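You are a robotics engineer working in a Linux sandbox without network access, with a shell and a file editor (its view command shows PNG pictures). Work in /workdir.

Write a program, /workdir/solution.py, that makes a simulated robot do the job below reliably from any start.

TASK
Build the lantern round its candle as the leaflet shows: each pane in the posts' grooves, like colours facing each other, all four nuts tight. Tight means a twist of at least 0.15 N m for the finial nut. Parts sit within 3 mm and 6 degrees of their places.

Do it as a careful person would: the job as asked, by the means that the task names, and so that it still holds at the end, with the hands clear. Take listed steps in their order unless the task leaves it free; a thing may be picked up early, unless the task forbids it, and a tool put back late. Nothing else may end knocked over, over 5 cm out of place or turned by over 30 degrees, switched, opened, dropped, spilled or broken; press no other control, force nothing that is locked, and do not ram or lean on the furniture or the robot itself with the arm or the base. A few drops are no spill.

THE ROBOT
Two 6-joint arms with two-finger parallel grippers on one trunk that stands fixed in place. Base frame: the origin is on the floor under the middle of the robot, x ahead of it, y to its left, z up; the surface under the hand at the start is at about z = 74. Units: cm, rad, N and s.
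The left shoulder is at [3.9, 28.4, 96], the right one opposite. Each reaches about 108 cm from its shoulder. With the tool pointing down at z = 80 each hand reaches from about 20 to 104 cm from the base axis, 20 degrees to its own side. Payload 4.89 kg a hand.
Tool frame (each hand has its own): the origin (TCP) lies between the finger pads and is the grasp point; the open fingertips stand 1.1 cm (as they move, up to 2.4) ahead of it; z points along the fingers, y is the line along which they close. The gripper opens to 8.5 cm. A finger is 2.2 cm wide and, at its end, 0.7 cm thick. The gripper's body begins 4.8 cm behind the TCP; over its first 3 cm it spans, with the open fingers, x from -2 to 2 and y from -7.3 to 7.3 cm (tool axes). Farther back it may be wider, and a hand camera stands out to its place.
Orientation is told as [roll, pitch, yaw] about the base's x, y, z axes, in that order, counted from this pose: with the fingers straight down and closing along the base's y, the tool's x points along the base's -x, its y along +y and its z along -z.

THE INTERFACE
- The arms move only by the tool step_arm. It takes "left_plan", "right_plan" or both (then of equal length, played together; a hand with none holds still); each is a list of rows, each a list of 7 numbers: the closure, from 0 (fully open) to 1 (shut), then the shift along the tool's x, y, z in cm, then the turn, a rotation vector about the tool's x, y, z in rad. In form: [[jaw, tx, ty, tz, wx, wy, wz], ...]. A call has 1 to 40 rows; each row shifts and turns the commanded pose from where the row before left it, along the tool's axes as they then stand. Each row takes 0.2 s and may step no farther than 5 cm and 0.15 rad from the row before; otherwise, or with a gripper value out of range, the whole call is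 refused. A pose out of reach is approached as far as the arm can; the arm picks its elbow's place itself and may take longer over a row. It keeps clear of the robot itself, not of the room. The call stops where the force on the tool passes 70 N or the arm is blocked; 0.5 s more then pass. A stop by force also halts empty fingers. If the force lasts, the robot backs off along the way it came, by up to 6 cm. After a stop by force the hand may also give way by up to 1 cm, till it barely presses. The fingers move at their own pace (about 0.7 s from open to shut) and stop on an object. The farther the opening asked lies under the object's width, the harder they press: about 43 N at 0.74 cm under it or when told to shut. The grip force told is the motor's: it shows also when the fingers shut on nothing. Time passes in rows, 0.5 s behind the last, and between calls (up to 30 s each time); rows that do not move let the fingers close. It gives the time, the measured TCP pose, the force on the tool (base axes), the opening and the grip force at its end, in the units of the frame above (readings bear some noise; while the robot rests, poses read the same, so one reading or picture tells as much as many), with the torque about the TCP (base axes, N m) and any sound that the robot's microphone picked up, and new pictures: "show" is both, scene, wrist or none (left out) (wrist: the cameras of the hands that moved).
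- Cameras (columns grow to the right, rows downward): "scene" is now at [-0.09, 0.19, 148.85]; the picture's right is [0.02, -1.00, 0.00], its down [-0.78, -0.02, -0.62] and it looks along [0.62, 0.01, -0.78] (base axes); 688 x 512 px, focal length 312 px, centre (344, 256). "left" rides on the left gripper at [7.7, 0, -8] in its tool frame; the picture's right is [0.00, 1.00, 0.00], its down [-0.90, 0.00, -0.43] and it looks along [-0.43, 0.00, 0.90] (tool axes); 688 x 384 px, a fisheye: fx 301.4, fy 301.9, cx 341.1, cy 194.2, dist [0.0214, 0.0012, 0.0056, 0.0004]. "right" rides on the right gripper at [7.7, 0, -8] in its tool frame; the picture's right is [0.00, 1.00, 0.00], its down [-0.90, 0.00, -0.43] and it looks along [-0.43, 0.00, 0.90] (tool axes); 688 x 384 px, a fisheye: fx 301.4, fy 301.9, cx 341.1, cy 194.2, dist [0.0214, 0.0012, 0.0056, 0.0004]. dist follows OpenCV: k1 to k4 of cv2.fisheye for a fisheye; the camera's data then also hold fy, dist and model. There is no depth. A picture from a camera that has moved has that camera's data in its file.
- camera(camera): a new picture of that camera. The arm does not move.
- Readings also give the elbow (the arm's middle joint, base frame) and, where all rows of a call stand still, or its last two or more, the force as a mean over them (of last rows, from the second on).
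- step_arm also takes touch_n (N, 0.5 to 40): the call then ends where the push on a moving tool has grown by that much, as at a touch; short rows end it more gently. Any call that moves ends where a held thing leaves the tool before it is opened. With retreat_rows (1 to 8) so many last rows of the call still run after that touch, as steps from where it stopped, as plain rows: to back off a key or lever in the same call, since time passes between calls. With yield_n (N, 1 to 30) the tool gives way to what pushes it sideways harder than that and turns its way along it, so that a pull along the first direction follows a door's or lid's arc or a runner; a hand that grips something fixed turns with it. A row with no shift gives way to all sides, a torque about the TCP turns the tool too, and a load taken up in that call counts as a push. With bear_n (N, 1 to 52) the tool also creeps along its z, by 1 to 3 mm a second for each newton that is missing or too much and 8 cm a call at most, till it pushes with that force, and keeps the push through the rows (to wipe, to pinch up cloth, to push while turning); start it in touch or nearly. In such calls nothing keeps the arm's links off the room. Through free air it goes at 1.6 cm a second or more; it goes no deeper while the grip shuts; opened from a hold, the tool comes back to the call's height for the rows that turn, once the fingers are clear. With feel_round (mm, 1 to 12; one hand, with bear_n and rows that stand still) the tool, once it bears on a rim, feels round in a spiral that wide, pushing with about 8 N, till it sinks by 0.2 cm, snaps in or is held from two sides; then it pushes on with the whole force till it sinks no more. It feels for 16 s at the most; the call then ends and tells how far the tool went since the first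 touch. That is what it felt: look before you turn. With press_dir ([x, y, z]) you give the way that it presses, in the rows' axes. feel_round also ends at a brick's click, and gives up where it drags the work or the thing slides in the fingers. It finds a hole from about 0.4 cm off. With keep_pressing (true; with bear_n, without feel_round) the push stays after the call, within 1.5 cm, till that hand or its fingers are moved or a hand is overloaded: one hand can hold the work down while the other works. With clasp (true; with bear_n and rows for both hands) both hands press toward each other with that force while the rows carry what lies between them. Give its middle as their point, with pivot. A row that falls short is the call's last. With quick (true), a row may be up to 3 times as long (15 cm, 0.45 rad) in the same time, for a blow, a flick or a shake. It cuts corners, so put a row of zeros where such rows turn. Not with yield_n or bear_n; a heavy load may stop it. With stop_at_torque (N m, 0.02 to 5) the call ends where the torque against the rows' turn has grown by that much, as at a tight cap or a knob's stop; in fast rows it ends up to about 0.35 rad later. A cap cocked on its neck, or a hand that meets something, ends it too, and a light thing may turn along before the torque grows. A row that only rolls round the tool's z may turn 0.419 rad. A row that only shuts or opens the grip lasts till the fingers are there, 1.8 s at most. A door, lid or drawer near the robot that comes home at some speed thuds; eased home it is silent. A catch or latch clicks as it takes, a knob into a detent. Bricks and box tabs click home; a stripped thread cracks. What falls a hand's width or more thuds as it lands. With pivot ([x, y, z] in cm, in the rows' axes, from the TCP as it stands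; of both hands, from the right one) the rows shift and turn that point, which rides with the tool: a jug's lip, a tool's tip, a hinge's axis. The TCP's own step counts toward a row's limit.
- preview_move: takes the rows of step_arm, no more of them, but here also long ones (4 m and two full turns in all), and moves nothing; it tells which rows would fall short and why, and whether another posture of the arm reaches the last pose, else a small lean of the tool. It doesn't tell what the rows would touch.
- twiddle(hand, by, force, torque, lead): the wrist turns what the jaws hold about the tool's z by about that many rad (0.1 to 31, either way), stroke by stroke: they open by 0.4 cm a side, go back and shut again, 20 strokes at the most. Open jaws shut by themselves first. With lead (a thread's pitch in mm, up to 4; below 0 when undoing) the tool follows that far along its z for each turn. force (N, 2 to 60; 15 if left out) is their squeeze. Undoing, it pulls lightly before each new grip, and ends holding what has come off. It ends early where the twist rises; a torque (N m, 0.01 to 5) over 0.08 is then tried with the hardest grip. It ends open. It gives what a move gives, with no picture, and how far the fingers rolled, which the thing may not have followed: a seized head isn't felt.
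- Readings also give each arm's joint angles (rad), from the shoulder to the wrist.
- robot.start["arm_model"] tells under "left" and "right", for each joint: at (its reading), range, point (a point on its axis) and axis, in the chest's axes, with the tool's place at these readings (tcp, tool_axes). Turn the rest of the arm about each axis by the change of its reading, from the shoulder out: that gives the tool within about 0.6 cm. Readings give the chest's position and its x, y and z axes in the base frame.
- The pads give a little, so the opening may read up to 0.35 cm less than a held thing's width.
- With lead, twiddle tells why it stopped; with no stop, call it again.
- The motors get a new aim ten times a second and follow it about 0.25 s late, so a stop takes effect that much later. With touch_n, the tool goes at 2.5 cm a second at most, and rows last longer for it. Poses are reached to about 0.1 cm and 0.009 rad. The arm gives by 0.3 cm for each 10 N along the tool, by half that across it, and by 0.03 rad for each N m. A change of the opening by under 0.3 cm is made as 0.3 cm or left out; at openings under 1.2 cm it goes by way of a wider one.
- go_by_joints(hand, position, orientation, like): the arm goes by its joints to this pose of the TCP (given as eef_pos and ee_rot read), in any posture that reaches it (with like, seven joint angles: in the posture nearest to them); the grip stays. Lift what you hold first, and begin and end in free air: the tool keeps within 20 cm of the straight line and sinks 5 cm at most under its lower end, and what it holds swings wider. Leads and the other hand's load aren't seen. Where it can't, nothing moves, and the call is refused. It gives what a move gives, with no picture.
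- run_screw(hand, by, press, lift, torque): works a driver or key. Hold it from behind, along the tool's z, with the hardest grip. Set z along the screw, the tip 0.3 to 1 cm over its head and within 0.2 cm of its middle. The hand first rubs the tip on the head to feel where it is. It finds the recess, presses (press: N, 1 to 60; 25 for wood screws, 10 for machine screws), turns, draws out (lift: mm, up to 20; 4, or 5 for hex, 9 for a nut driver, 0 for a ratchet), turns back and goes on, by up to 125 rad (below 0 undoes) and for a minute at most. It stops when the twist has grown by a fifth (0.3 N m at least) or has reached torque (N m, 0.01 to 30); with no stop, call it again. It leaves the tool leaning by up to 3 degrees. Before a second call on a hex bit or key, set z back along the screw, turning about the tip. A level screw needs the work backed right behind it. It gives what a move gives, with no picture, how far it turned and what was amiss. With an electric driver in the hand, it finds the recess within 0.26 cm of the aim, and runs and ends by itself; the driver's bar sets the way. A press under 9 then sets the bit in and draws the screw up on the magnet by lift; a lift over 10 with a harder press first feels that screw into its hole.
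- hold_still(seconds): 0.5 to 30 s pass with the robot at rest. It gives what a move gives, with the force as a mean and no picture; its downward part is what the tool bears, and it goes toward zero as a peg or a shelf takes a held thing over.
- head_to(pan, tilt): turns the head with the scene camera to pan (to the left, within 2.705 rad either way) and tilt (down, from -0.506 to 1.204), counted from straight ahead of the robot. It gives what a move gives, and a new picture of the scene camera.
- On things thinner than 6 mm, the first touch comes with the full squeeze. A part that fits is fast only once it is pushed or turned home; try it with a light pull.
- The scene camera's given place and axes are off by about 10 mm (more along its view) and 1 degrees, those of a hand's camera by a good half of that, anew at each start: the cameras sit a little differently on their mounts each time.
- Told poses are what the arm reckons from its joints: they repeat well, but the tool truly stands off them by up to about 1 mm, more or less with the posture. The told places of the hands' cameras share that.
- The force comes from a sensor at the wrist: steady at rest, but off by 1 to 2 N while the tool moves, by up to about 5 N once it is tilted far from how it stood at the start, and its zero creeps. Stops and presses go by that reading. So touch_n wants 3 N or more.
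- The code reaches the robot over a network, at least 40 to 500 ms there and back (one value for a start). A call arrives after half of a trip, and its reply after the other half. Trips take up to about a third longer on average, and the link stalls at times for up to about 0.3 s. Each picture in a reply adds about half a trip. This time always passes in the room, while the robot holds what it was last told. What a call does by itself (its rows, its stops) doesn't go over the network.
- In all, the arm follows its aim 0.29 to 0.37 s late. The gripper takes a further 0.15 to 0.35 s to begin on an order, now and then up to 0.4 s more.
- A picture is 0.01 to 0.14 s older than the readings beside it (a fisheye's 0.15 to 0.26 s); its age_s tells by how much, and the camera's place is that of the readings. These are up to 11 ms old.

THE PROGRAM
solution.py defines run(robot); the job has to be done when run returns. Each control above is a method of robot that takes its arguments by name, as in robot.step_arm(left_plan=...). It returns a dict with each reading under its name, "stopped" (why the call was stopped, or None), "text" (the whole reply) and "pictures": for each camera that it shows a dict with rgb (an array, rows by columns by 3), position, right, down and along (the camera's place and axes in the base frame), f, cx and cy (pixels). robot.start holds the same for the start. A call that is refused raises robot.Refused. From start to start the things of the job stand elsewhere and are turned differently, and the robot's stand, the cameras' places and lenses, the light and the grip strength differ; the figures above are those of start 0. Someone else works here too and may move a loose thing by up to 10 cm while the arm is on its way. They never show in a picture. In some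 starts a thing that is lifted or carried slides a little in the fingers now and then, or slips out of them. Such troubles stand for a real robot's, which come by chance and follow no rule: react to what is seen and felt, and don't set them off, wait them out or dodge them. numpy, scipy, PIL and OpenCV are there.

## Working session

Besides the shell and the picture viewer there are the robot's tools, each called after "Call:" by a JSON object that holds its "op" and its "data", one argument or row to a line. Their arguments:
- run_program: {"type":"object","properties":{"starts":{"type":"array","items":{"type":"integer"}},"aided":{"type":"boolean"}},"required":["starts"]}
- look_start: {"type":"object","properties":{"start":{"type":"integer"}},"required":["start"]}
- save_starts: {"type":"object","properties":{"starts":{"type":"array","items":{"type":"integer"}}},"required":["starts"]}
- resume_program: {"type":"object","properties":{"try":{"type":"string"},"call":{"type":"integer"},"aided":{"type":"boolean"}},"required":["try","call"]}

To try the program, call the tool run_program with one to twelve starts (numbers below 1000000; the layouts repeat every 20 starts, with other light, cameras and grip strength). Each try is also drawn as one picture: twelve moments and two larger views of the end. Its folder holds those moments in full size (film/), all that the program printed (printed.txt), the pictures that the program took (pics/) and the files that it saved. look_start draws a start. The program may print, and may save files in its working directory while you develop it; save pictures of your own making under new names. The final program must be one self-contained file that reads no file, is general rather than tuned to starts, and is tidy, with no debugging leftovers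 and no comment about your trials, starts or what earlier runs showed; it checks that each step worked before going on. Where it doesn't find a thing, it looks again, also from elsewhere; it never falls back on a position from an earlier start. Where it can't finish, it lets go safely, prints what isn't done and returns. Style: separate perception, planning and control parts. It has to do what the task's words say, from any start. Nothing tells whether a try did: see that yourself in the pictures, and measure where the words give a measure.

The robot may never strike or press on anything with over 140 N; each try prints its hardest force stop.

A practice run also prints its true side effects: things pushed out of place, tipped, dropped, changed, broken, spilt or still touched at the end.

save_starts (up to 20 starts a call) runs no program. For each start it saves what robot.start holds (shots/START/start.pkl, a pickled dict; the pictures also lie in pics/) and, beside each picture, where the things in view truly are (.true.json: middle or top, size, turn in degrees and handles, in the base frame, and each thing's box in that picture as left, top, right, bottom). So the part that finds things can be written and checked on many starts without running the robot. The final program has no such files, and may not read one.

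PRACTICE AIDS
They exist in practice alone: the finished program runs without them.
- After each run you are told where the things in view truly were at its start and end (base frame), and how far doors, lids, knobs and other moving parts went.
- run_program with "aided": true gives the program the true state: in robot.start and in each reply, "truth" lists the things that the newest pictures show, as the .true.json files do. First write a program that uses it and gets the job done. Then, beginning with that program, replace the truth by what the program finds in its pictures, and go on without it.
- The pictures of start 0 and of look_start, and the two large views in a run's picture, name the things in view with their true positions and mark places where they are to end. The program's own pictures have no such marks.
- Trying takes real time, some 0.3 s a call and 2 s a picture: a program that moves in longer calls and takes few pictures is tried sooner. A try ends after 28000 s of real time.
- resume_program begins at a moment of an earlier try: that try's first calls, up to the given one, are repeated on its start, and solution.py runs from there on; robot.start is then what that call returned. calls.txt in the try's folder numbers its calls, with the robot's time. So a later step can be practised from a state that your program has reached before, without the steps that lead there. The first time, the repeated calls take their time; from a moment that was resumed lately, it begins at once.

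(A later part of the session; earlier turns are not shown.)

```bash
cd /workdir && cat src/a_geometry.py src/b_fit.py
```

```text
"""Builds the leaded lantern: candle, posts, panes, roof and nuts, in the leaflet's order.

Units are cm, rad and N. A pose is a 4 x 4 matrix. A part's own frame has its
origin in the middle of its foot, with z up.
"""
from collections import Counter
from dataclasses import dataclass, replace
from functools import cache, partial
from itertools import product

import cv2
import numpy as np
from scipy.ndimage import gaussian_filter1d
from scipy.spatial.transform import Rotation

# =============================================================================
# The kit, the hand and geometry helpers
# =============================================================================

QUARTER = np.pi / 2
UP = np.array([0, 0, 1.0])

BASE_HALF, BASE_FLOOR, BASE_RIM = 6.9, 1.2, 1.1
RING_INNER, RING_OUTER, RING_TOP = 2.32, 2.61, 1.85
ROD_OFFSET, ROD_RADIUS, ROD_TOP = 5.2, 0.3, 13.4
CANDLE_RADIUS, CANDLE_BRIM, CANDLE_HEIGHT = 2.2, 2.15, 5.45
POST_HALF, POST_HEIGHT, BORE_RADIUS = 1.0, 11.0, 0.35
GROOVE_PLAY = 0.11
PANE_HALF, PANE_SKIN, PANE_HEIGHT, PANE_BEVEL = 4.5, 0.15, 10.8, 0.2
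ROOF_HALF, ROOF_PLATE, ROOF_HOLE = 6.6, 0.3, 0.4
DOME_RADIUS, DOME_BRIM = 3.55, 1.1
KNOB_RADIUS, KNOB_BRIM, KNOB_TOP = 1.8, 4.0, 4.2
NUT_RADIUS, NUT_COLLAR, NUT_HEIGHT = 1.3, 1.3, 2.2
CAP_RADIUS, CAP_BRIM = 0.82, 1.75
BOARD_HALF, BOARD_TOP, PEG_TOP, PEG_OFFSET = 6.0, 1.4, 3.0, 3.3
RACK_HALF, RACK_FLOOR, RACK_TOP, RACK_SLOTS = (5.0, 8.0), 0.8, 3.4, (-6, -2, 2, 6)
LEAFLET_HALF, LEAFLET_DEPTH, LEAFLET_HEIGHT = 21.0, 19.3, 26.5

FULL_OPENING = 8.5
FINGERS_DOWN = np.diag([-1.0, 1.0, -1.0])


def pose(position=(0, 0, 0), axes=None):
    result = np.eye(4)
    result[:3, 3] = position
    if axes is not None:
        result[:3, :3] = axes
    return result


def rotation(vector):
    return cv2.Rodrigues(np.asarray(vector, float))[0]


def rotation_vector(axes):
    return Rotation.from_matrix(axes[:3, :3]).as_rotvec()


def upright(position, yaw=0.0):
    return pose(position, rotation([0, 0, yaw]))


def lying(position, yaw, slope=0.0):
    """A toppled part's frame: its y is level, and its z points toward yaw and rises by slope."""
    return pose(position, rotation([0, 0, yaw]) @ rotation([0, QUARTER - slope, 0]))


def tool_pose(position, yaw=0.0, tilt=0.0):
    """Fingers down, turned by yaw, and leaning away from the hand's camera by tilt."""
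    return pose(position, rotation([0, 0, yaw]) @ rotation([0, -tilt, 0]) @ FINGERS_DOWN)


def inverse(frame):
    return pose(-frame[:3, :3].T @ frame[:3, 3], frame[:3, :3].T)


def carry_points(frame, points):
    return np.asarray(points, float) @ frame[:3, :3].T + frame[:3, 3]


def shifted(frame, offset):
    return pose(frame[:3, 3] + offset, frame[:3, :3])


def raised(frame, height):
    return shifted(frame, [0, 0, height])


def at_height(frame, z):
    return raised(frame, z - frame[2, 3])


def nudged(frame, step):
    """The frame shifted by step[:3] and turned by step[3:], both in its own axes."""
    return frame @ pose(step[:3], rotation(step[3:]))


def yaw_of(frame):
    """The turn about the vertical, read from the y axis so that it also suits a leaning tool."""
    return np.arctan2(-frame[0, 1], frame[1, 1])


def lean_of(frame):
    return np.arccos(min(1.0, abs(frame[2, 2])))


def wrapped(angle, period=2 * np.pi):
    return (angle + period / 2) % period - period / 2


def gap(first, second):
    """The distance between two frames, seen from above."""
    return float(np.hypot(*(first[:2, 3] - second[:2, 3])))


def corner_shift(first, second):
    """How far the farthest of the rods' places shifts between two frames."""
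    rods = corners(ROD_OFFSET)
    return float(np.linalg.norm(carry_points(first, rods) - carry_points(second, rods), axis=1).max())


@dataclass
class Solid:
    """A block that stands on its frame, with its upright edges rounded by radius."""
    frame: np.ndarray
    half: tuple
    height: float
    radius: float = 0.0

    @property
    def top(self):
        rises = self.frame[2]
        return (rises[3] + max(0, self.height * rises[2])
                + np.abs(rises[:2]) @ self.half + self.radius * np.hypot(*rises[:2]))

    def moved(self, frame):
        return Solid(frame @ self.frame, self.half, self.height, self.radius)

    def distance(self, points):
        """How far each point lies outside; below zero within."""
        local = carry_points(inverse(self.frame), points)
        flat = np.abs(local[..., :2]) - self.half
        side = np.linalg.norm(np.maximum(flat, 0), axis=-1) + np.minimum(flat.max(-1), 0) - self.radius
        end = np.abs(local[..., 2] - self.height / 2) - self.height / 2
        return np.hypot(np.maximum(side, 0), np.maximum(end, 0)) + np.minimum(np.maximum(side, end), 0)

    def hides(self, eye, points):
        """Which points lie behind the solid, seen from the eye."""
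        back, half = inverse(self.frame @ pose([0, 0, self.height / 2])), np.add(self.half, 0.9 * self.radius)
        return crosses_box(carry_points(back, eye), carry_points(back, points), np.append(half, self.height / 2))

    def skin(self, spacing=0.7):
        """Points all over the surface."""
        spans = [(-half - self.radius, half + self.radius) for half in self.half] + [(0, self.height)]
        axes = [np.linspace(low, high, int(np.ceil((high - low) / spacing)) + 1) for low, high in spans]
        points = np.stack(np.meshgrid(*axes, indexing="ij"), -1)
        outer = np.ones(points.shape[:3], bool)
        outer[1:-1, 1:-1, 1:-1] = False
        points = points[outer]
        core = np.clip(points[:, :2], np.negative(self.half), self.half)
        out = points[:, :2] - core
        points[:, :2] = core + out * np.minimum(1, self.radius / (np.linalg.norm(out, axis=1, keepdims=True) + 1e-9))
        return carry_points(self.frame, points)


def crosses_box(start, ends, half):
    """Whether each line from start to an end passes through the box of these half sizes round the origin."""
    way = ends - start
    way = np.where(np.abs(way) < 1e-9, 1e-9, way)
    first, second = (-half - start) / way, (half - start) / way
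    enter, leave = np.minimum(first, second).max(-1), np.maximum(first, second).min(-1)
    return (enter < leave) & (enter < 1) & (leave > 0)


def block(half_x, half_y, height, foot=(0, 0, 0)):
    return Solid(pose(foot), (half_x, half_y), height)


def cylinder(radius, height, foot=(0, 0, 0)):
    return Solid(pose(foot), (0, 0), height, radius)


def corners(offset):
    return [(x * offset, y * offset, 0) for x, y in ((1, 1), (-1, 1), (-1, -1), (1, -1))]


SHAPES = {
    "base": [block(BASE_HALF, BASE_HALF, BASE_FLOOR), *(cylinder(ROD_RADIUS, ROD_TOP, at) for at in corners(ROD_OFFSET))],
    "candle": [cylinder(CANDLE_RADIUS, CANDLE_HEIGHT)],
    "post": [block(POST_HALF, POST_HALF, POST_HEIGHT)],
    "pane": [block(PANE_HALF, PANE_SKIN, PANE_HEIGHT)],
    "roof": [block(ROOF_HALF, ROOF_HALF, ROOF_PLATE), cylinder(DOME_RADIUS, DOME_BRIM), cylinder(KNOB_RADIUS, KNOB_TOP)],
    "nut": [cylinder(NUT_RADIUS, NUT_HEIGHT)],
    "board": [block(BOARD_HALF, BOARD_HALF, BOARD_TOP), *(cylinder(ROD_RADIUS, PEG_TOP, at) for at in corners(PEG_OFFSET))],
    "rack": [block(*RACK_HALF, RACK_TOP)],
    "leaflet": [block(3, LEAFLET_HALF, np.hypot(LEAFLET_DEPTH, LEAFLET_HEIGHT), (3, 0, 0))
                .moved(pose(axes=rotation([0, np.arctan2(LEAFLET_DEPTH, LEAFLET_HEIGHT), 0])))],
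}


@dataclass(eq=False)
class Thing:
    kind: str
    pose: np.ndarray
    colour: str = ""

    @property
    def name(self):
        return f"{self.colour} {self.kind}".strip()

    @property
    def solids(self):
        return [solid.moved(self.pose) for solid in SHAPES[self.kind]]

    @property
    def top(self):
        return max(solid.top for solid in self.solids)

    @property
    def toppled(self):
        return self.pose[2, 2] < np.cos(0.15)

    def end_for_end(self):
        return Thing(self.kind, self.pose @ pose(SHAPES[self.kind][0].height * UP, rotation([np.pi, 0, 0])))


def table_under(things):
    return next(thing.pose[2, 3] for thing in things if thing.kind == "base")


def fingertip(opening):
    """How far the fingertips stand ahead of the TCP."""
    return 1.1 + 5.4 * (np.sqrt(1 - ((opening / 2 - 0.5) / 5.715) ** 2) - 0.755)


def hand_boxes(opening):
    """The gripper as (middle, half sizes) boxes in the tool frame."""
    tip, half = fingertip(opening), opening / 2
    boxes = [((0, 0, -6.3), (2.0, 7.3 - 0.15 * (FULL_OPENING - opening), 1.5))]
    for side in (-1, 1):
        boxes.append(((0, side * (half + 0.4), tip - 1.0), (1.1, 0.4, 1.0)))
        boxes.append(((0, side * (half + 0.7), tip - 3.0), (1.15, 0.7, 1.0)))
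        boxes.append(((0, side * (half + 1.9), (tip - 8.6) / 2), (1.9, 1.6, (tip + 1.0) / 2)))
    return [(np.array(middle, float), np.array(size)) for middle, size in boxes]


_PITCH = np.radians(25.5)
NOMINAL_MOUNT = pose([7.7, 0, -8], np.array([[0, 1, 0],
                                             [-np.cos(_PITCH), 0, -np.sin(_PITCH)],
                                             [-np.sin(_PITCH), 0, np.cos(_PITCH)]]).T)
from a_geometry import *
# =============================================================================
# Perception: cameras and the fitting of edge models
# =============================================================================

IMAGE_CIRCLE = 330


class View:
    """A picture of a hand's fisheye camera, with the poses of tool and camera."""

    def __init__(self, picture, tcp, mount, opening):
        self.rgb = picture["rgb"].astype(np.float32)
        self.focal = np.array([picture["f"], picture["fy"]])
        self.centre = np.array([picture["cx"], picture["cy"]])
        self.dist = picture["dist"]
        left, _, right = np.linalg.svd(np.column_stack([picture[k] for k in ("right", "down", "along")]))
        self.tool = pose(tcp, left @ right @ NOMINAL_MOUNT[:3, :3].T)
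        self.camera = self.tool @ mount
        self.opening = opening
        self.load = []              # solids in the hand that block the view
        self.wood = None            # the table's tint in this camera

    @property
    def eye(self):
        return self.camera[:3, 3]

    def _bend(self, angle):
        return 1 + sum(k * angle ** (2 * n + 2) for n, k in enumerate(self.dist))

    def pixels(self, local):
        """Where points, given in the camera's frame, show in the picture."""
        radius = np.maximum(np.hypot(local[..., 0], local[..., 1]), 1e-9)
        angle = np.minimum(np.arctan2(radius, local[..., 2]), 1.6)
        return local[..., :2] * (angle * self._bend(angle) / radius)[..., None] * self.focal + self.centre

    def project(self, points):
        return self.pixels(carry_points(inverse(self.camera), points))

    def rays(self, pixels):
        flat = (np.asarray(pixels, float) - self.centre) / self.focal
        bent = angle = np.maximum(np.linalg.norm(flat, axis=-1), 1e-9)
        for _ in range(6):
            angle = bent / self._bend(np.minimum(angle, 1.4))
        local = np.concatenate([flat * (np.sin(angle) / bent)[..., None], np.cos(angle)[..., None]], -1)
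        return local @ self.camera[:3, :3].T

    def sees(self, points):
        """Which points are in the picture and not behind the hand's own fingers or load."""
        pixels, (rows, columns) = self.project(points), self.rgb.shape[:2]
        seen = ((pixels > 4) & (pixels < [columns - 4, rows - 4])).all(-1)
        seen &= np.linalg.norm(pixels - self.centre, axis=-1) < IMAGE_CIRCLE
        back = inverse(self.tool)
        eye, ends = carry_points(back, self.eye), carry_points(back, points)
        for middle, half in hand_boxes(self.opening):
            seen &= ~crosses_box(eye - middle, ends - middle, half + 0.06)
        for solid in self.load:
            seen &= ~solid.hides(self.eye, points)
        return seen

    def colours(self, pixels):
        return resample(self.rgb, pixels)


def resample(image, pixels):
    grid = np.asarray(pixels, np.float32).reshape(len(pixels), -1, 2)
    values = cv2.remap(image, grid, None, cv2.INTER_CUBIC, borderMode=cv2.BORDER_REPLICATE)
    return values.reshape(np.shape(pixels)[:-1] + image.shape[2:])


GAMMA = 2.2

# How an edge's inner side differs from its outer side, as a direction in RGB.
ANY = np.zeros(3)
DARKER = -np.array([0.75, 0.6, 0.28])
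BRASSY = np.array([0.75, 0.55, -0.37])
LESS_BLUE = np.array([0.3, 0.0, -0.95])
YELLOW = np.array([0.35, 0.2, -0.91])
PALER = np.array([0.1, 0.4, 0.9])
AMBER = np.array([0.7, 0.0, -0.7])
VIOLET = np.array([0.2, -0.8, 0.57])


class Edges:
    """Points along a part's edges: place, direction, outward side, contrast and name of each."""

    def __init__(self):
        self.rows, self.names = np.zeros((0, 4, 3)), np.zeros(0, "U8")

    def add(self, name, points, along, outward, contrast):
        self.rows = np.concatenate([self.rows, np.stack(np.broadcast_arrays(points, along, outward, contrast), 1)])
        self.names = np.concatenate([self.names, [name] * len(points)])

    def line(self, name, start, end, outward, contrast, spacing, margin=0.12):
        start, end = np.array(start, float), np.array(end, float)
        length = np.linalg.norm(end - start)
        steps = np.linspace(margin, length - margin, max(2, round(length / spacing)))[:, None]
        along = (end - start) / length
        self.add(name, start + steps * along, along, np.array(outward, float), contrast)

    def circle(self, name, middle, radius, contrast, count, eye=None, facing=None):
        """With facing 1 or -1, only the arc that is turned to the eye or away from it."""
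        angles = np.linspace(0, 2 * np.pi, count, endpoint=False)
        outward = np.stack([np.cos(angles), np.sin(angles), 0 * angles], 1)
        if facing:
            outward = outward[facing * (outward @ (eye - middle) - radius) > 0]
        self.add(name, middle + radius * outward, np.cross([0, 0, 1], outward), outward, contrast)

    def flanks(self, name, radius, low, high, eye, contrast, spacing):
        """The two outlines of an upright cylinder."""
        distance = np.hypot(*eye[:2])
        if distance > 1.5 * radius:
            for side in (-1, 1):
                angle = np.arctan2(eye[1], eye[0]) + side * np.arccos(radius / distance)
                out = np.array([np.cos(angle), np.sin(angle), 0])
                self.line(name, radius * out + [0, 0, low], radius * out + [0, 0, high], out, contrast, spacing)


def box_sides(half_x, half_y):
    """For each side of an upright box: its normal, its direction, its distance and its half length."""
    for quarter in range(4):
        axes = rotation([0, 0, quarter * QUARTER])
        depth, half = (half_x, half_y) if quarter % 2 == 0 else (half_y, half_x)
        yield axes[:, 0], axes[:, 1], depth, half


def box_flanks(edges, half_x, half_y, low, high, eye, contrast, spacing):
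    """The upright edges of a box that bound it against what lies behind."""
    for x in (-half_x, half_x):
        for y in (-half_y, half_y):
            if ((eye[0] - x) * x > 0) != ((eye[1] - y) * y > 0):
                out = np.cross([0, 0, 1], eye - [x, y, 0])
                out *= np.sign(out @ [x, y, 0]) / np.linalg.norm(out)
                edges.line("flank", [x, y, low], [x, y, high], out, contrast, spacing)


def base_edges(eye):
    edges = Edges()
    for out, along, depth, half in box_sides(BASE_HALF, BASE_HALF):
        if eye @ out < depth + 0.3:
            middle = out * depth + UP * BASE_RIM
            edges.line("plate", middle - along * half, middle + along * half, out, DARKER, 0.55, 0.6)
    edges.circle("ring", UP * RING_TOP, RING_OUTER, BRASSY, 48, eye, -1)
    edges.circle("ring", UP * RING_TOP, RING_INNER, -BRASSY, 48, eye, 1)
    return edges


def standing_candle_edges(eye):
    edges = Edges()
    edges.circle("top", UP * CANDLE_HEIGHT, CANDLE_BRIM, PALER, 48, eye, -1)
    edges.circle("brim", UP * CANDLE_HEIGHT, CANDLE_BRIM, ANY, 48, eye, 1)
    edges.flanks("flank", CANDLE_RADIUS, 1.0, CANDLE_HEIGHT, eye, ANY, 0.4)
    return edges


def candle_edges(eye):
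    edges = Edges()
    for height, way in ((CANDLE_HEIGHT, 1), (0, -1)):
        edges.circle("brim", UP * height, CANDLE_RADIUS, ANY, 48, eye, None if (eye[2] - height) * way > 3 else 1)
    edges.flanks("flank", CANDLE_RADIUS, 0, CANDLE_HEIGHT, eye, ANY, 0.3)
    return edges


def post_edges(eye):
    edges = Edges()
    for height, way in ((POST_HEIGHT, 1), (0, -1)):
        end_shows = (eye[2] - height) * way > 2
        if end_shows:
            edges.circle("bore", UP * height, BORE_RADIUS, DARKER, 20)
        for (out, along, depth, half), side in product(box_sides(POST_HALF, POST_HALF), (-1, 1)):
            if end_shows or eye @ out > depth + 1:
                middle = out * depth + UP * height
                edges.line("rim", middle + side * along * 0.2, middle + side * along * half, out, ANY, 0.16)
    box_flanks(edges, POST_HALF, POST_HALF, 0.2, POST_HEIGHT - 0.2, eye, ANY, 0.45)
    return edges


def pane_edges(eye, tint):
    """A pane's four corners are cut off, so that an end that faces the eye shows two edges at its top."""
    edges, inner = Edges(), PANE_HALF - PANE_BEVEL
    for side in (-1, 1):
        out, foot = np.array([0, side, 0]), np.array([[inner, side * PANE_SKIN, 0], [-inner, side * PANE_SKIN, 0]])
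        faces_eye = eye @ out > PANE_SKIN + 0.5
        edges.line("side", *(foot + UP * PANE_HEIGHT), out, ANY if faces_eye else tint, 0.4, 0.2)
        if faces_eye:
            edges.line("foot", *foot, out, tint, 0.4, 0.2)
        out, across = np.array([side, 0, 0]), np.array([0, PANE_SKIN, 0])
        upper, lower = inner * out + UP * PANE_HEIGHT, PANE_HALF * out + UP * (PANE_HEIGHT - PANE_BEVEL)
        if eye @ out > PANE_HALF + 0.5:
            ends = [(upper, ANY), (lower, ANY), (PANE_HALF * out + UP * PANE_BEVEL, tint)]
        else:
            ends = [(lower if (eye - upper) @ (out + UP) > 0 else upper, tint)]
        for middle, contrast in ends:
            edges.line("end", middle - across, middle + across, out, contrast, 0.02)
    box_flanks(edges, PANE_HALF, PANE_SKIN, 0.2, PANE_HEIGHT - 0.2, eye, tint, 0.5)
    return edges


def roof_edges(eye):
    edges = Edges()
    for out, along, depth, half in box_sides(ROOF_HALF, ROOF_HALF):
        middle = out * depth + UP * (ROOF_PLATE if eye @ out < depth else 0)
        edges.line("plate", middle - along * half, middle + along * half, out, DARKER, 0.45, 0.4)
    edges.circle("dome", UP * DOME_BRIM, DOME_RADIUS, -DARKER, 48, eye, 1)
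    edges.circle("knob", UP * KNOB_BRIM, KNOB_RADIUS, BRASSY, 32, eye, -1)
    return edges


def standing_nut_edges(eye):
    edges = Edges()
    edges.circle("foot", UP * 0, NUT_RADIUS, LESS_BLUE, 60, eye, 1)
    edges.circle("collar", UP * NUT_COLLAR, NUT_RADIUS, YELLOW, 60, eye, -1)
    return edges


def nut_edges(eye):
    """The outline of collar and cap, and the bore if it shows."""
    edges = Edges()
    for height, way in ((0, -1), (NUT_COLLAR, 1)):
        edges.circle("collar", UP * height, NUT_RADIUS, YELLOW, 40, eye, -1 if (eye[2] - height) * way > 0 else 1)
    edges.flanks("flank", NUT_RADIUS, 0, NUT_COLLAR, eye, YELLOW, 0.2)
    edges.circle("cap", UP * CAP_BRIM, CAP_RADIUS, YELLOW, 24, eye, -1 if eye[2] > CAP_BRIM else 1)
    if eye[2] < -0.3 * np.hypot(*eye[:2]):
        edges.circle("bore", UP * 0, ROD_RADIUS, DARKER, 12)
    collar, cap = (cylinder(radius, height).distance for radius, height in ((NUT_RADIUS, NUT_COLLAR), (CAP_RADIUS, CAP_BRIM)))
    lines = edges.rows[:, :1] + np.linspace(-2, 2, 17)[:, None] * eye / np.linalg.norm(eye)
    outer = (np.minimum(collar(lines), cap(lines)).min(1) > -0.05) | (edges.names == "bore")
    edges.rows, edges.names = edges.rows[outer], edges.names[outer]
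    return edges


def find_steps(view, pixels, normals, contrasts, reach):
    """For each pixel, the offset along its normal to the nearest fitting step in colour, and its strength."""
    offsets = np.arange(-reach - 2, reach + 2.01, 0.25)
    sideways = normals[:, ::-1] * [-1, 1]
    grid = (pixels[:, None, None] + offsets[:, None, None] * normals[:, None, None]
            + np.array([-1.2, 0, 1.2])[:, None] * sideways[:, None, None])
    profiles = np.maximum(view.colours(grid).mean(2), 0) + 1
    if reach < 2:                                   # a lens blurs light, not pixel values
        level = profiles.mean(1, keepdims=True)
        profiles = level * (profiles / level) ** GAMMA / GAMMA
    fall = -4 * gaussian_filter1d(profiles, 2.8, axis=1, order=1, mode="nearest")
    slope = np.where(contrasts.any(1)[:, None], np.einsum("nsc,nc->ns", fall, contrasts),
                     np.linalg.norm(fall, axis=2))
    peaks = (slope >= np.roll(slope, 1, 1)) & (slope > np.roll(slope, -1, 1)) & (np.abs(offsets) <= reach)
    merit = np.sqrt(np.maximum(slope, 0)) * peaks * np.exp(-0.5 * (offsets / (reach + 0.5)) ** 2)
    rows, best = np.arange(len(pixels)), np.clip(merit.argmax(1), 2, len(offsets) - 3)
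    before, top, after = (slope[rows, best + step] for step in (-2, 0, 2))
    fine = np.clip(0.5 * (before - after) / np.minimum(before - 2 * top + after, -1e-6), -1, 1)
    return offsets[best] + 0.5 * fine, np.where(merit[rows, best] > 0, top, 0)


@dataclass
class Fit:
    """A fitted pose, and for each point that was in view its edge's name and whether it was met."""
    pose: np.ndarray
    mount_step: np.ndarray
    names: np.ndarray
    met: np.ndarray

    def share(self, *names):
        chosen = np.isin(self.names, names) if names else np.ones(len(self.met), bool)
        return float(self.met[chosen].mean()) if chosen.sum() >= 2 else 0.0


def match_edges(view, camera, place, model, reach, hidden):
    """Model points with the pixels at which their edges show, the edges' normals and their strength."""
    local = inverse(camera) @ place
    edges = model(inverse(local)[:3, 3])
    world = carry_points(place, edges.rows[:, 0])
    keep = view.sees(world)
    if hidden:
        keep &= ~hidden(view, world)
    points, along, outward, contrasts = edges.rows[keep].transpose(1, 0, 2)
    if not len(points):
        return points, np.zeros((0, 2)), np.zeros((0, 2)), np.zeros(0), edges.names[keep]
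    pixels, ahead, outside = (view.pixels(carry_points(local, points + 0.01 * way)) for way in (0, along, outward))
    normals = (ahead - pixels)[:, ::-1] * [-1, 1]
    normals *= np.where(((outside - pixels) * normals).sum(1) < 0, -1, 1)[:, None]
    normals /= np.linalg.norm(normals, axis=1, keepdims=True) + 1e-12
    offsets, strength = find_steps(view, pixels, normals, contrasts, reach)
    return points, pixels + offsets[:, None] * normals, normals, strength, edges.names[keep]


def fit_edges(views, model, start, spread, reaches=(6, 3, 1.5, 1.5), mount_spread=(0,) * 6, hidden=None,
              pivot=(0, 0, 0)):
    """Moves a model from its start pose until its edges lie on those in the views.

    spread tells how far each shift and turn about the pivot may be off (0 holds it);
    mount_spread does the same for the camera on its hand.
    """
    spread = np.array([*spread, *mount_spread], float)
    free, step = np.flatnonzero(spread), np.zeros(12)

    def poses(step):
        place = nudged(start @ pose(pivot), step[:6]) @ inverse(pose(pivot))
        return place, [nudged(view.camera, step[6:]) for view in views]

    def misses(step):
        place, cameras = poses(step)
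        return np.concatenate([
            ((view.pixels(carry_points(inverse(camera) @ place, points)) - pixels) * normals).sum(1)
            for view, camera, (points, pixels, normals, _, _) in zip(views, cameras, matches)])

    for reach in reaches:
        place, cameras = poses(step)
        matches = [match_edges(view, camera, place, model, reach, hidden) for view, camera in zip(views, cameras)]
        strength = np.concatenate([match[3] for match in matches])
        trust = np.clip((strength - 1.5) / 8, 0, 1) / 0.5 ** 2
        for softness in (0.6 * reach, 0.3 * reach, 0.25 * reach):
            miss = misses(step)
            slopes = np.stack([(misses(step + 1e-4 * np.eye(12)[n]) - miss) / 1e-4 for n in free], 1)
            weighted = slopes.T * trust / (1 + (miss / softness) ** 2)
            prior = 1 / spread[free] ** 2
            step[free] -= np.linalg.solve(weighted @ slopes + np.diag(prior), weighted @ miss + prior * step[free])
    met = (np.abs(misses(step)) < 1.3) & (strength > 2.5)
    return Fit(poses(step)[0], step[6:], np.concatenate([match[4] for match in matches]), met)


def calibrate(views, base):
    """The base's pose and the camera's true mount, from one hand's views of the base."""
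    fit = fit_edges(views, base_edges, base, (2, 2, 0.15, 0, 0, 0.1), (16, 10, 5, 2.5, 1.5, 1.5),
                    mount_spread=(0.6, 0.6, 0.6, 0.015, 0.015, 0.015))
    return fit, nudged(inverse(views[0].tool) @ views[0].camera, fit.mount_step)
```

```bash
cd /workdir && cat src/c_find.py src/c_measure.py
```

```text
from b_fit import *
# =============================================================================
# Perception: finding the parts on the table
# =============================================================================

CELL = 0.25
GRID_X, GRID_Y = np.arange(26, 122, CELL), np.arange(-58, 58, CELL)
GRID = np.stack(np.meshgrid(GRID_X, GRID_Y, indexing="ij"), -1)
MATERIALS = ("wood", "timber", "iron", "brass", "amber", "violet", "wax", "paper")


def tints(rgb):
    """Redness, blueness and lightness on a log scale, so that light and colour cast only shift them."""
    red, green, blue = np.moveaxis(np.log(np.maximum(rgb, 0) + 6), -1, 0)
    return np.stack([red - green, blue - green, green], -1)


def wood_tint(views, table):
    """The table's redness and blueness in one camera's views."""
    spots = np.insert(GRID[48:260:6, 70:400:6].reshape(-1, 2), 2, table, axis=1)
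    seen = [tints(view.colours(view.project(spots[view.sees(spots)]))) for view in views]
    return np.median(np.concatenate(seen), 0)[:2]


def ramp(values, low, high):
    return np.clip((values - low) / (high - low), 0, 1)


def materials(view):
    """For each pixel, how much it looks like each material, and whether it shows the table's things at all."""
    red, blue, light = np.moveaxis(tints(cv2.GaussianBlur(view.rgb, (0, 0), 1.0)) - [*view.wood, 0], -1, 0)
    pixels = np.stack(np.meshgrid(np.arange(0, red.shape[1], 2), np.arange(0, red.shape[0], 2)), -1)
    valid = view.sees((view.eye + 30 * view.rays(pixels)).reshape(-1, 3)).reshape(pixels.shape[:2])
    valid = cv2.erode(cv2.resize(valid.astype(np.uint8), red.shape[::-1]), np.ones((7, 7))) > 0
    bare = valid & (np.abs(red) < 0.04) & (np.abs(blue) < 0.06)
    light = light - np.median(light[bare if bare.sum() > 2000 else valid])
    orange = red - 0.1 + 0.17 * blue
    grey = ramp(blue, 0.12, 0.19) * ramp(red, 0.04, -0.04)
    dark = ramp(blue, 0.0, 0.07) * ramp(red, 0.07, 0.02)
    found = {
        "wood": ramp(np.abs(red), 0.09, 0.05) * ramp(np.abs(blue), 0.13, 0.08) * ramp(light, -0.7, -0.5),
        "timber": ramp(red, 0.04, 0.08) * ramp(np.abs(blue + 0.1), 0.28, 0.2) * ramp(light, -0.15, -0.3),
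        "iron": np.maximum(grey * ramp(light, -0.2, -0.4), dark * ramp(light, -0.7, -0.9)),
        "brass": ramp(blue, -0.18, -0.32) * ramp(orange, 0.03, -0.02),
        "amber": ramp(blue, -0.22, -0.38) * ramp(orange, 0.02, 0.08),
        "violet": ramp(blue, 0.2, 0.4) * ramp(red, 0.03, 0.1),
        "wax": ramp(blue - red, 0.11, 0.17) * ramp(blue - red, 0.32, 0.26) * ramp(light, -0.1, 0.1),
        "paper": ramp(blue - red, 0.22, 0.3) * ramp(red, 0.04, -0.04) * ramp(light, -0.3, -0.1),
    }
    return [(layer * valid).astype(np.float32) for layer in (*(found[name] for name in MATERIALS), valid)]


class Evidence:
    """What a set of views tells about each spot above the table."""

    def __init__(self, views, table):
        self.views, self.table = views, table
        self.layers = [materials(view) for view in views]
        self.sums = {}

    def seen_at(self, height, pictures):
        """For each view, its weight at each spot of this height, and its pictures drawn onto the grid."""
        points = np.insert(GRID, 2, self.table + height, axis=2)
        for view, layers in zip(self.views, pictures):
            pixels, way = view.project(points).astype(np.float32), view.eye - points
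            yield ((np.maximum(way[..., 2], 0) / np.linalg.norm(way, axis=-1)) ** 3,
                   np.array([cv2.remap(layer, pixels, None, cv2.INTER_LINEAR) for layer in layers]))

    def votes(self, height):
        """For each material, the weight of the views that show it at this height; under "all", of all views."""
        if height not in self.sums:
            total = sum(weight * layers for weight, layers in self.seen_at(height, self.layers))
            self.sums[height] = dict(zip((*MATERIALS, "all"), total.astype(np.float32)))
        return self.sums[height]

    def edges(self, height):
        """How well the views agree on an edge at this height, as a complex number at twice the angle of its normal."""
        total, pictures = 0, [(tints(view.rgb)[..., 2], layers[-1]) for view, layers in zip(self.views, self.layers)]
        for weight, (light, valid) in self.seen_at(height, pictures):
            slope = np.einsum("a,aij->ij", [1, 1j], np.gradient(cv2.GaussianBlur(light, (0, 0), 0.7)))
            total = total + weight * valid * slope ** 2 / (np.abs(slope) ** 2 + 0.04 ** 2)
        return total / (self.votes(height)["all"] + 0.1)

    def share(self, material, height):
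        votes = self.votes(height)
        return votes[material] / (votes["all"] + 0.1)

    def outline(self, height, *names, against=("wood", "paper")):
        """Where the materials show and next to no view sees what lies beneath."""
        seen, bare = (sum(self.votes(height)[name] for name in group) for group in (names, against))
        return seen / (seen + 2.5 * bare + 0.1)


def stencil(half, yaw=0.0, radius=0.0, middle=(0, 0)):
    """A rounded rectangle as an averaging kernel for maps of the grid."""
    size = int((np.hypot(*half) + radius + np.hypot(*middle)) / CELL) + 1
    cells = np.stack(np.mgrid[-size:size + 1, -size:size + 1], -1) * CELL
    beyond = np.maximum(np.abs(cells @ rotation([0, 0, yaw])[:2, :2] - middle) - half, 0)
    return ramp(np.linalg.norm(beyond, axis=-1), radius + CELL, radius).astype(np.float32)


def mean_under(layer, kernel):
    return cv2.filter2D(layer, -1, kernel / kernel.sum(), borderType=cv2.BORDER_CONSTANT)


def standing_out(layer, half, yaw=0.0, radius=0.0, rim=1.5):
    """For each spot, by how much the layer is higher within the outline than in a rim round it."""
    inner, outer = stencil(half, yaw, radius), stencil(half, yaw, radius + rim)
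    inside, whole = mean_under(layer, inner), mean_under(layer, outer)
    return (inside - whole) * outer.sum() / (outer.sum() - inner.sum())


def ground_of(frame, half, radius):
    """The cells of the grid that lie under a rounded rectangle."""
    return Solid(frame, half, 1, radius).distance(np.insert(GRID, 2, frame[2, 3] + 0.5, axis=2)) < 0


class Finder:
    """Picks things out of the evidence one by one; what is found hides its ground from later searches."""

    def __init__(self, evidence):
        self.share, self.outline, self.edges, self.table = evidence.share, evidence.outline, evidence.edges, evidence.table
        count, patches, areas, _ = cv2.connectedComponentsWithStats((self.share("wood", 0) > 0.8).astype(np.uint8))
        self.free = np.zeros(GRID.shape[:2], np.uint8)
        if count > 1:
            bare = patches == 1 + areas[1:, cv2.CC_STAT_AREA].argmax()
            cv2.fillConvexPoly(self.free, cv2.convexHull(np.argwhere(bare)[:, ::-1]), 1)
        self.table_area = cv2.erode(self.free, np.ones((9, 9)))
        self.top = GRID[cv2.erode(self.free, np.ones((65, 65))) > 0]

    def best(self, merit, yaws=(0.0,), foot=0.0):
        """The highest merit among the free spots and the yaws, and the pose that has it."""
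        maps = np.array([merit(yaw) * self.free for yaw in yaws])
        turn, row, column = np.unravel_index(maps.argmax(), maps.shape)
        return float(maps[turn, row, column]), upright([*GRID[row, column], self.table + foot], yaws[turn])

    def cover(self, frame, half, radius):
        self.free[ground_of(frame, half, radius)] = 0

    def leaflet(self):
        paper = self.outline(0.3, "paper", against=("wood",))

        def merit(yaw):
            strip, apron = stencil((1, LEAFLET_HALF), yaw, 0, (1, 0)), stencil((1, LEAFLET_HALF), yaw, 0, (-1, 0))
            ends = sum(stencil((1, 2), yaw, 0, (1, side * (LEAFLET_HALF + 2))) for side in (-1, 1))
            return mean_under(paper, strip) - mean_under(paper, apron) - 0.5 * mean_under(paper, ends)

        merit, frame = self.best(merit, np.radians(np.arange(-30, 31, 1.5)))
        if merit < 0.45:
            return []
        behind = ground_of(frame @ pose([30, 0, 0]), (30, LEAFLET_HALF), 0.3)
        self.free[behind] = self.table_area[behind] = 0
        return [Thing("leaflet", frame)]

    def plates(self, kinds):
        """The wide things. The surest goes first, since they resemble each other."""
        iron, timber = self.outline(1.0, "iron"), self.outline(1.6, "timber")
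        filled = self.outline(2.2, "timber", "amber", "violet")
        knob = mean_under(self.share("brass", KNOB_TOP), stencil((0, 0), 0, 1.2))
        signs = {"base": (iron, -knob, QUARTER), "roof": (iron, knob - 1, QUARTER),
                 "board": (timber, 0, QUARTER), "rack": (filled, 0, np.pi)}

        def search(kind):
            layer, bonus, period = signs[kind]
            return self.best(lambda yaw: standing_out(layer, SHAPES[kind][0].half, yaw) + 0.5 * bonus,
                             np.arange(-period / 2, period / 2, np.radians(3)))

        things = []
        for kind in sorted(kinds, key=lambda kind: -search(kind)[0]):
            merit, frame = search(kind)
            print(kind, round(merit, 2)) #DBG
            if merit > 0.3:
                things.append(Thing(kind, frame))
                self.cover(frame, SHAPES[kind][0].half, 0.5)
        return things

    def small_things(self, kind, count, layer, half, radius):
        """Up to so many things of this outline."""
        yaws = np.arange(6) * QUARTER / 6 if half else (0.0,)
        merits = {yaw: standing_out(layer, (half, half), yaw, radius, 1.0) for yaw in yaws}
        things = []
        for _ in range(count):
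            merit, frame = self.best(merits.get, yaws)
            print(kind, round(merit, 2), end="; ") #DBG
            if merit < 0.5:
                break
            things.append(Thing(kind, frame))
            self.cover(frame, (0, 0), 2 * (half + radius))
        return things

    def along(self, layer, points):
        return resample(layer, (points[:, 1::-1] - GRID[0, 0, ::-1]) / CELL).mean()

    def posts(self, board):
        """The posts on the board's pegs."""
        column = mean_under(np.min([self.share("iron", height) for height in (5, 8.5, 12)], 0), stencil((0, 0), 0, 0.5))
        column = cv2.dilate(column, np.ones((5, 5)))
        frames = [raised(board.pose @ pose(peg), BOARD_TOP) for peg in corners(PEG_OFFSET)]
        print("posts", [round(float(self.along(column, frame[None, :3, 3])), 2) for frame in frames]) #DBG
        return [Thing("post", frame) for frame in frames if self.along(column, frame[None, :3, 3]) > 0.58]

    def panes(self, rack):
        """The panes in the rack's slots."""
        things, line = [], np.outer(np.linspace(-3, 3, 13), [1, 0, 0])

        def merit(colour, offsets):
            return self.along(self.share(colour, PANE_HEIGHT - 0.3), carry_points(rack.pose, offsets))

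        for slot in RACK_SLOTS:
            best, colour, y = max((merit(colour, line + [0, y, 0]), colour, y)
                                  for colour in ("amber", "violet") for y in slot + np.arange(-0.8, 0.81, 0.1))
            print("pane", colour, round(float(best), 2), round(y - slot, 1), end="; ") #DBG
            if best > 0.7:
                ends = np.outer(np.linspace(-0.8, 0, 5), [1, 0, 0]) + [PANE_HALF, 0, 0]
                x = max(np.arange(-2, 2.01, 0.1), key=lambda x: sum(
                    merit(colour, side * ends + [x, y, 0]) - merit(colour, side * (ends + [1, 0, 0]) + [x, y, 0])
                    for side in (-1, 1)))
                print(round(x, 1), end="; ") #DBG
                things.append(Thing("pane", rack.pose @ pose([x, y, RACK_FLOOR]), colour))
        return things

    def peaks(self, layer, count, things):
        """The places of the layer's highest peaks, each on the table or on the plate that is there."""
        layer = layer * self.table_area
        for _ in range(count):
            frame = upright([*GRID[np.unravel_index(layer.argmax(), layer.shape)], self.table])
            layer[ground_of(frame, (0, 0), 3)] = 0
            plates = [thing.solids[0] for thing in things if thing.kind in ("base", "board", "roof")]
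            yield raised(frame, max([0] + [plate.height for plate in plates if plate.distance(frame[:3, 3] + 0.1 * UP) < 0]))

    def stray_candles(self, things):
        """Guesses at how a candle stands or lies that has fallen."""
        wax = np.max([self.share("wax", height) for height in (2 * CANDLE_RADIUS, CANDLE_HEIGHT + BASE_FLOOR)], 0)
        frames = list(self.peaks(standing_out(wax, (0, 0), 0, CANDLE_RADIUS - 0.5), 2, things))
        return frames + [lying(frame[:3, 3] + CANDLE_RADIUS * UP, yaw) @ pose(-CANDLE_HEIGHT / 2 * UP)
                         for frame in frames for yaw in np.arange(6) * np.pi / 6]

    def stray_posts(self, things):
        """Guesses at how a post stands, lies or leans that has fallen."""
        column = standing_out(np.min([self.share("iron", height) for height in (5, 8, 10.5)], 0), (0, 0), 0, 0.7)
        for post in things:
            if post.kind == "post":
                column[ground_of(post.pose, (0, 0), 1.9)] = 0
        standing = [frame @ upright([0, 0, 0], yaw) for frame in self.peaks(column, 2, things) for yaw in (-0.5, 0, 0.5)]
        return standing + self.toppled_posts()

    def toppled_posts(self, count=8):
        """The likeliest poses of an iron bar that has two straight edges along its top."""
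        heights, margin = np.arange(1, 11, 0.65), ((0, 0), (60, 60), (60, 60))
        iron = np.pad([self.outline(height, "iron", against=("wood", "paper", "timber")) * self.table_area for height in heights], margin)
        edges = np.pad([self.edges(height).astype(np.complex64) for height in heights], margin)
        feet = 2 * np.argwhere(cv2.dilate(iron[0], np.ones((5, 5)))[::2, ::2] > 0.4)
        axis = np.outer(np.linspace(0.5, POST_HEIGHT - 0.5, 8), UP)
        beside = np.concatenate([axis + [0, 1.8, 0], axis - [0, 1.8, 0], np.outer([-0.8, POST_HEIGHT + 0.8], UP)])
        ridges = np.concatenate([axis + [-POST_HALF, side * POST_HALF, 0] for side in (-1, 1)])

        def mean_at(volume, points):
            rows, columns = (feet[:, None] + np.round(points[:, :2] / CELL).astype(int)).transpose(2, 0, 1)
            return volume[np.abs(points[:, 2:] - heights).argmin(1), rows, columns].mean(1)

        guesses = []
        for yaw in np.radians(np.arange(0, 360, 5)) if len(feet) else ():
            lines = np.array([cv2.dilate(layer, np.ones((2, 2))) for layer in -(edges * np.exp(-2j * yaw)).real.astype(np.float32)])
            for slope, lift in product((0, 0.14, 0.28, 0.5, 0.75, 1.0), (0, BOARD_TOP)):
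                frame = lying((POST_HALF + lift) * UP, yaw, slope)
                merits = (mean_at(iron, carry_points(frame, axis)) - 0.5 * mean_at(iron, carry_points(frame, beside))
                          + mean_at(lines, carry_points(frame, ridges)))
                guesses += [(merits[n], shifted(frame, [*(GRID[0, 0] + (feet[n] - 60) * CELL), self.table]))
                            for n in np.argsort(-merits)[:40]]
        chosen, middle = [], pose(POST_HEIGHT / 2 * UP)
        for merit, frame in sorted(guesses, key=lambda guess: -guess[0])[:4000]:
            if len(chosen) < count and all(gap(frame @ middle, other @ middle) > 1.5 for other in chosen):
                print("        guess", round(merit, 2), (frame @ middle)[:3, 3], frame[:3, 2]) #DBG
                chosen.append(frame)
        return chosen

    def base(self, roofed=False):
        """Roughly where the lantern stands, or None."""
        self.leaflet()
        if roofed:
            height = BASE_FLOOR + POST_HEIGHT + ROOF_PLATE
            layer = self.outline(height, "iron", "brass")
            merit, frame = self.best(lambda yaw: standing_out(layer, SHAPES["roof"][0].half, yaw),
                                     np.arange(-QUARTER / 2, QUARTER / 2, np.radians(3)))
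            return frame if merit > 0.3 else None
        return next((thing.pose for thing in self.plates(["base", "roof"]) if thing.kind == "base"), None)

    def all_round(self, base, wanted):
        """Everything that stands beside the lantern; wanted tells how many of each kind there should be."""
        self.cover(base, SHAPES["base"][0].half, 0.5)
        things = self.leaflet() + self.plates(["board", "rack"] + ["roof"] * wanted["roof"])
        posts = [post for board in things if board.kind == "board" for post in self.posts(board)]
        column = np.min([self.outline(height, "iron", "timber") for height in (2, 5, 8, 10.5)], 0)
        things += posts + self.small_things("post", wanted["post"] - len(posts), column, POST_HALF - 0.1, 0)
        things += [pane for rack in things if rack.kind == "rack" for pane in self.panes(rack)]
        things += self.small_things("candle", wanted["candle"], self.share("wax", CANDLE_HEIGHT), 0, CANDLE_RADIUS - 0.1)
        return things + self.small_things("nut", wanted["nut"], self.outline(NUT_COLLAR, "brass"), 0, NUT_RADIUS - 0.1)
from c_find import *
# =============================================================================
# Perception: measuring things from close by
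# =============================================================================

EDGES = {"base": base_edges, "candle": candle_edges, "post": post_edges, "roof": roof_edges, "nut": nut_edges,
         "amber pane": lambda eye: pane_edges(eye, AMBER), "violet pane": lambda eye: pane_edges(eye, VIOLET)}
STANDING_EDGES = {"candle": standing_candle_edges, "nut": standing_nut_edges}
ROUND = ("candle", "nut")
SOUND = 0.7


def edges_of(thing):
    return STANDING_EDGES[thing.kind] if thing.kind in ROUND and not thing.toppled else EDGES[thing.name]


def hidden_by(things, eye, points):
    hidden = np.zeros(len(points), bool)
    for thing in things:
        for solid in thing.solids:
            hidden |= solid.hides(eye, points)
    return hidden


def group_edges(members, screens=()):
    """One edge model for things whose poses are given in a common frame; the screens only hide edges."""
    def model(eye):
        edges = Edges()
        for member in members:
            own = edges_of(member)(carry_points(inverse(member.pose), eye))
            own.rows[:, :3] = own.rows[:, :3] @ member.pose[:3, :3].T
            own.rows[:, 0] += member.pose[:3, 3]
            others = [other for other in (*members, *screens) if other is not member]
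            keep = ~hidden_by(others, eye, own.rows[:, 0] + 0.02 * UP)
            edges.rows = np.concatenate([edges.rows, own.rows[keep]])
            edges.names = np.concatenate([edges.names, own.names[keep]])
        return edges
    return model


def soundness(fit):
    """The share of the edges that were met. Of a pane, which is seen edge on, the top's sides and ends tell most."""
    return (fit.share() + fit.share("side") + fit.share("end")) / 3 if "end" in fit.names else fit.share()


def best_fit(views, model, start, spread, trials, others=()):
    """Fits from the start pose and, unless that is convincing, also from the start nudged by each trial."""
    def fit(trial):
        return fit_edges(views, model, nudged(start, np.array(trial, float)), spread, (10, 6, 3, 1.5, 1.5),
                         hidden=lambda view, points: hidden_by(others, view.eye, points))

    best = fit([0] * 6)
    return best if soundness(best) > 0.92 else max([best, *map(fit, trials)], key=soundness)


def measure_resting(view, thing, others, leeway=0.5):
    """Where a thing stands or lies that is within about the leeway of its supposed place, or None."""
    frame = upright(thing.pose[:3, 3], yaw_of(thing.pose))
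    member = Thing(thing.kind, inverse(frame) @ thing.pose, thing.colour)
    spread = (leeway, leeway, 0, 0, 0, 0 if thing.kind in ROUND and lean_of(thing.pose) < 0.15 else 0.16 * leeway)
    trials = [(*at, 0, 0, 0) for at in corners(0.7 * leeway)]
    if thing.kind == "post" and not thing.toppled:
        trials += [(0, 0, 0, 0, 0, turn * leeway) for turn in (-1.2, -0.6, 0.6, 1.2)]
    fit = best_fit([view], group_edges([member]), frame, spread, trials, others)
    print(f"      {'toppled' if thing.toppled else 'standing'} {thing.name}: {soundness(fit):.2f}", P(inverse(frame) @ fit.pose)[[0, 1, 5]]) #DBG
    return fit.pose @ member.pose if soundness(fit) > SOUND else None


def wick_on_top(view, candle):
    """Whether a speck shows in the middle of a standing candle's top."""
    x, y = np.meshgrid(*[np.linspace(-1.2, 1.2, 49)] * 2)
    disc = carry_points(candle.pose, np.stack([x, y, np.full_like(x, CANDLE_HEIGHT + 0.2)], -1))
    light = tints(view.colours(view.project(disc)))[..., 2]
    specks = np.abs(cv2.GaussianBlur(light, (0, 0), 1) - cv2.GaussianBlur(light, (0, 0), 4))
    print("      speck", round(specks[np.hypot(x, y) < 0.6].max() / specks[np.hypot(x, y) > 0.7].mean(), 1)) #DBG
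    return specks[np.hypot(x, y) < 0.6].max() > 6 * specks[np.hypot(x, y) > 0.7].mean()


def wick_ahead(views, candle):
    """A lying candle's pose, turned end for end if the wick sticks out more plainly at its foot."""
    def plainness(frame):
        stub = carry_points(frame, np.outer(CANDLE_HEIGHT + np.linspace(0.3, 0.7, 5), UP))
        across = stub + np.linspace(-0.55, 0.55, 23)[:, None, None] * np.cross(frame[:3, 2], UP)
        total = 0.0
        for view in views:
            light = tints(view.colours(view.project(across)))[..., 2]
            left, middle, right = light[:-12], light[6:-6], light[12:]
            total += (np.abs(2 * middle - left - right) - np.abs(left - right)).mean(1).max() * view.sees(stub).all()
        print("      wick", round(total, 2), end="") #DBG
        return total

    return max(candle.pose, candle.end_for_end().pose, key=plainness)


def fit_guess(views, guess, others):
    """Fits a guess at a thing in all directions. Returns how well that bears it out, and the thing."""
    middle = SHAPES[guess.kind][0].height / 2 * UP
    views = sorted(views, key=lambda view: np.linalg.norm(view.eye - guess.pose[:3, 3]))[:8]
    spread = (0.7, 0.7, 0.7, 0.15, 0.15, 0 if guess.kind in ROUND else 0.25)
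    fit = fit_edges(views, edges_of(guess), guess.pose, spread, (12, 8, 5, 3, 1.5, 1.5), pivot=middle,
                    hidden=lambda view, points: hidden_by(others, view.eye, points))
    sunk = table_under(others) - SHAPES[guess.kind][0].moved(fit.pose).skin()[:, 2].min()
    print(f"        {guess.name}: {fit.share():.2f} {len(fit.met)} {sunk:.2f}", carry_points(fit.pose, middle), fit.pose[:3, 2]) #DBG
    return fit.met.sum() / (len(fit.met) + 40) - max(sunk - 0.3, 0), Thing(guess.kind, raised(fit.pose, max(sunk, 0)))


def find_stray(views, kind, guesses, others, fell_at):
    """The post or candle that has fallen, or None. The end that lies nearer to where it fell is taken for its foot."""
    merit, thing = max((fit_guess(views, Thing(kind, guess), others) for guess in guesses), key=lambda fit: fit[0])
    if merit < 0.6:
        return None
    if not thing.toppled:
        return Thing(kind, upright(thing.pose[:3, 3], yaw_of(thing.pose)))
    return min(thing, thing.end_for_end(), key=lambda way: gap(way.pose, fell_at))


def measure_turn(views, post, things):
    """By how much a post that stands among the things is turned from this pose."""
    others = [thing for thing in things if thing.kind != "post" or gap(thing.pose, post) > 1]
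    fit = fit_edges(views, post_edges, post, (0.06, 0.06, 0, 0, 0, 0.15),
                    hidden=lambda view, points: hidden_by(others, view.eye, points))
    return yaw_of(inverse(post) @ fit.pose)


def grooves_ahead(views, frame):
    """The post's frame, turned so that the grooves face its x and y, and how clear that is."""
    notch = np.array([[0.66, 0, POST_HEIGHT], [0.76, 0, POST_HEIGHT], [0.86, 0, POST_HEIGHT]])
    depth = np.zeros(4)
    for quarter in range(4):
        side = frame @ upright([0, 0, 0], quarter * QUARTER)
        for view in views:
            middle, left, right = (tints(view.colours(view.project(carry_points(side, notch + [0, y, 0]))))
                                   for y in (0, 0.55, -0.55))
            depth[quarter] += min(np.linalg.norm(middle - flank, axis=1).mean() for flank in (left, right)) / len(views)
    first = int(np.argmax(depth + np.roll(depth, -1)))
    grooved, plain = np.roll(depth, -first).reshape(2, 2)
    return frame @ upright([0, 0, 0], first * QUARTER), float(grooved.min() - plain.max())


def between_pads(change, spins):
    """The part of a change, in the tool's axes, that a thing clamped between two flat pads can make."""
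    return pose(change[:3, 3] * [1, 0, 1], rotation(rotation_vector(change) * [0, 1, spins]))


def measure_slide(view, held):
    """How a thing, given in the tool's frame, has slid in the fingers, or None if that can't be made out."""
    model, drops = group_edges([held]), np.outer(np.arange(0.6, 4.3, 0.6), -view.tool[2, :3])
    if held.kind == "nut":                          # its outline tells a shift across the view, and little else
        fit = fit_edges([view], model, view.tool, (0.3, 0.05, 0, 0, 0, 0), (8, 4, 2, 1.5))
        print(f"      held {held.name}: {soundness(fit):.2f}", P(inverse(view.tool) @ fit.pose)[:2]) #DBG
        return pose() if abs(carry_points(inverse(view.tool), fit.pose[:3, 3])[0]) < 0.17 else None
    if held.kind == "candle":                       # it slides along its axis
        start = view.tool @ held.pose
        fit = best_fit([view], candle_edges, start, (0.05, 0.05, 0.3, 0, 0, 0),
                       [(*drop @ held.pose[:3, :3], 0, 0, 0) for drop in drops])
        along = (inverse(start) @ fit.pose)[2, 3]
        print(f"      held {held.name}: {soundness(fit):.2f}", P(inverse(start) @ fit.pose)[:3]) #DBG
        return pose(along * (along < -0.2) * held.pose[:3, 2]) if soundness(fit) > SOUND else None
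    fit = fit_edges([view], model, view.tool, (0.03, 0.05, 0.03, 0.005, 0.003, 0.005), (3, 2, 1.5))
    print(f"      held {held.name}: {soundness(fit):.2f}", P(inverse(view.tool) @ fit.pose)) #DBG
    if soundness(fit) > 0.8:
        return pose()
    spins = held.kind == "roof"
    pitch, spin = (0.03, 0.15) if spins else (0.1, 0.005)
    trials = [(x, 0, 0, 0, 1.2 * turn * pitch, 1.2 * turn * spin) for x in (-0.3, 0, 0.3) for turn in (-1, 0, 1) if x or turn]
    fit = best_fit([view], model, view.tool, (0.3, 0.05, 0.3, 0.005, pitch, spin), trials + [(*drop, 0, 0, 0) for drop in drops])
    print(f"      SLID {held.name}: {soundness(fit):.2f}", P(inverse(view.tool) @ fit.pose)) #DBG
    return between_pads(inverse(view.tool) @ fit.pose, spins) if soundness(fit) > SOUND else None


def fit_lantern(views, base, parts, others, leeway):
    """Fits the base, with the posts and roof that are on it so far. The parts' poses count from the base."""
    rigid = [Thing("base", pose())] + [part for part in parts if part.kind in ("post", "roof")]
    model = group_edges(rigid, [part for part in parts if part not in rigid])
    return fit_edges(views, model, base, (leeway, leeway, 0, 0, 0, 0.1 * leeway), (4 + 8 * leeway, 5, 2.5, 1.5, 1.5),
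                     hidden=lambda view, points: hidden_by(others, view.eye, points))


def P(T): return np.r_[T[:3,3],rotation_vector(T)] #DBG
```

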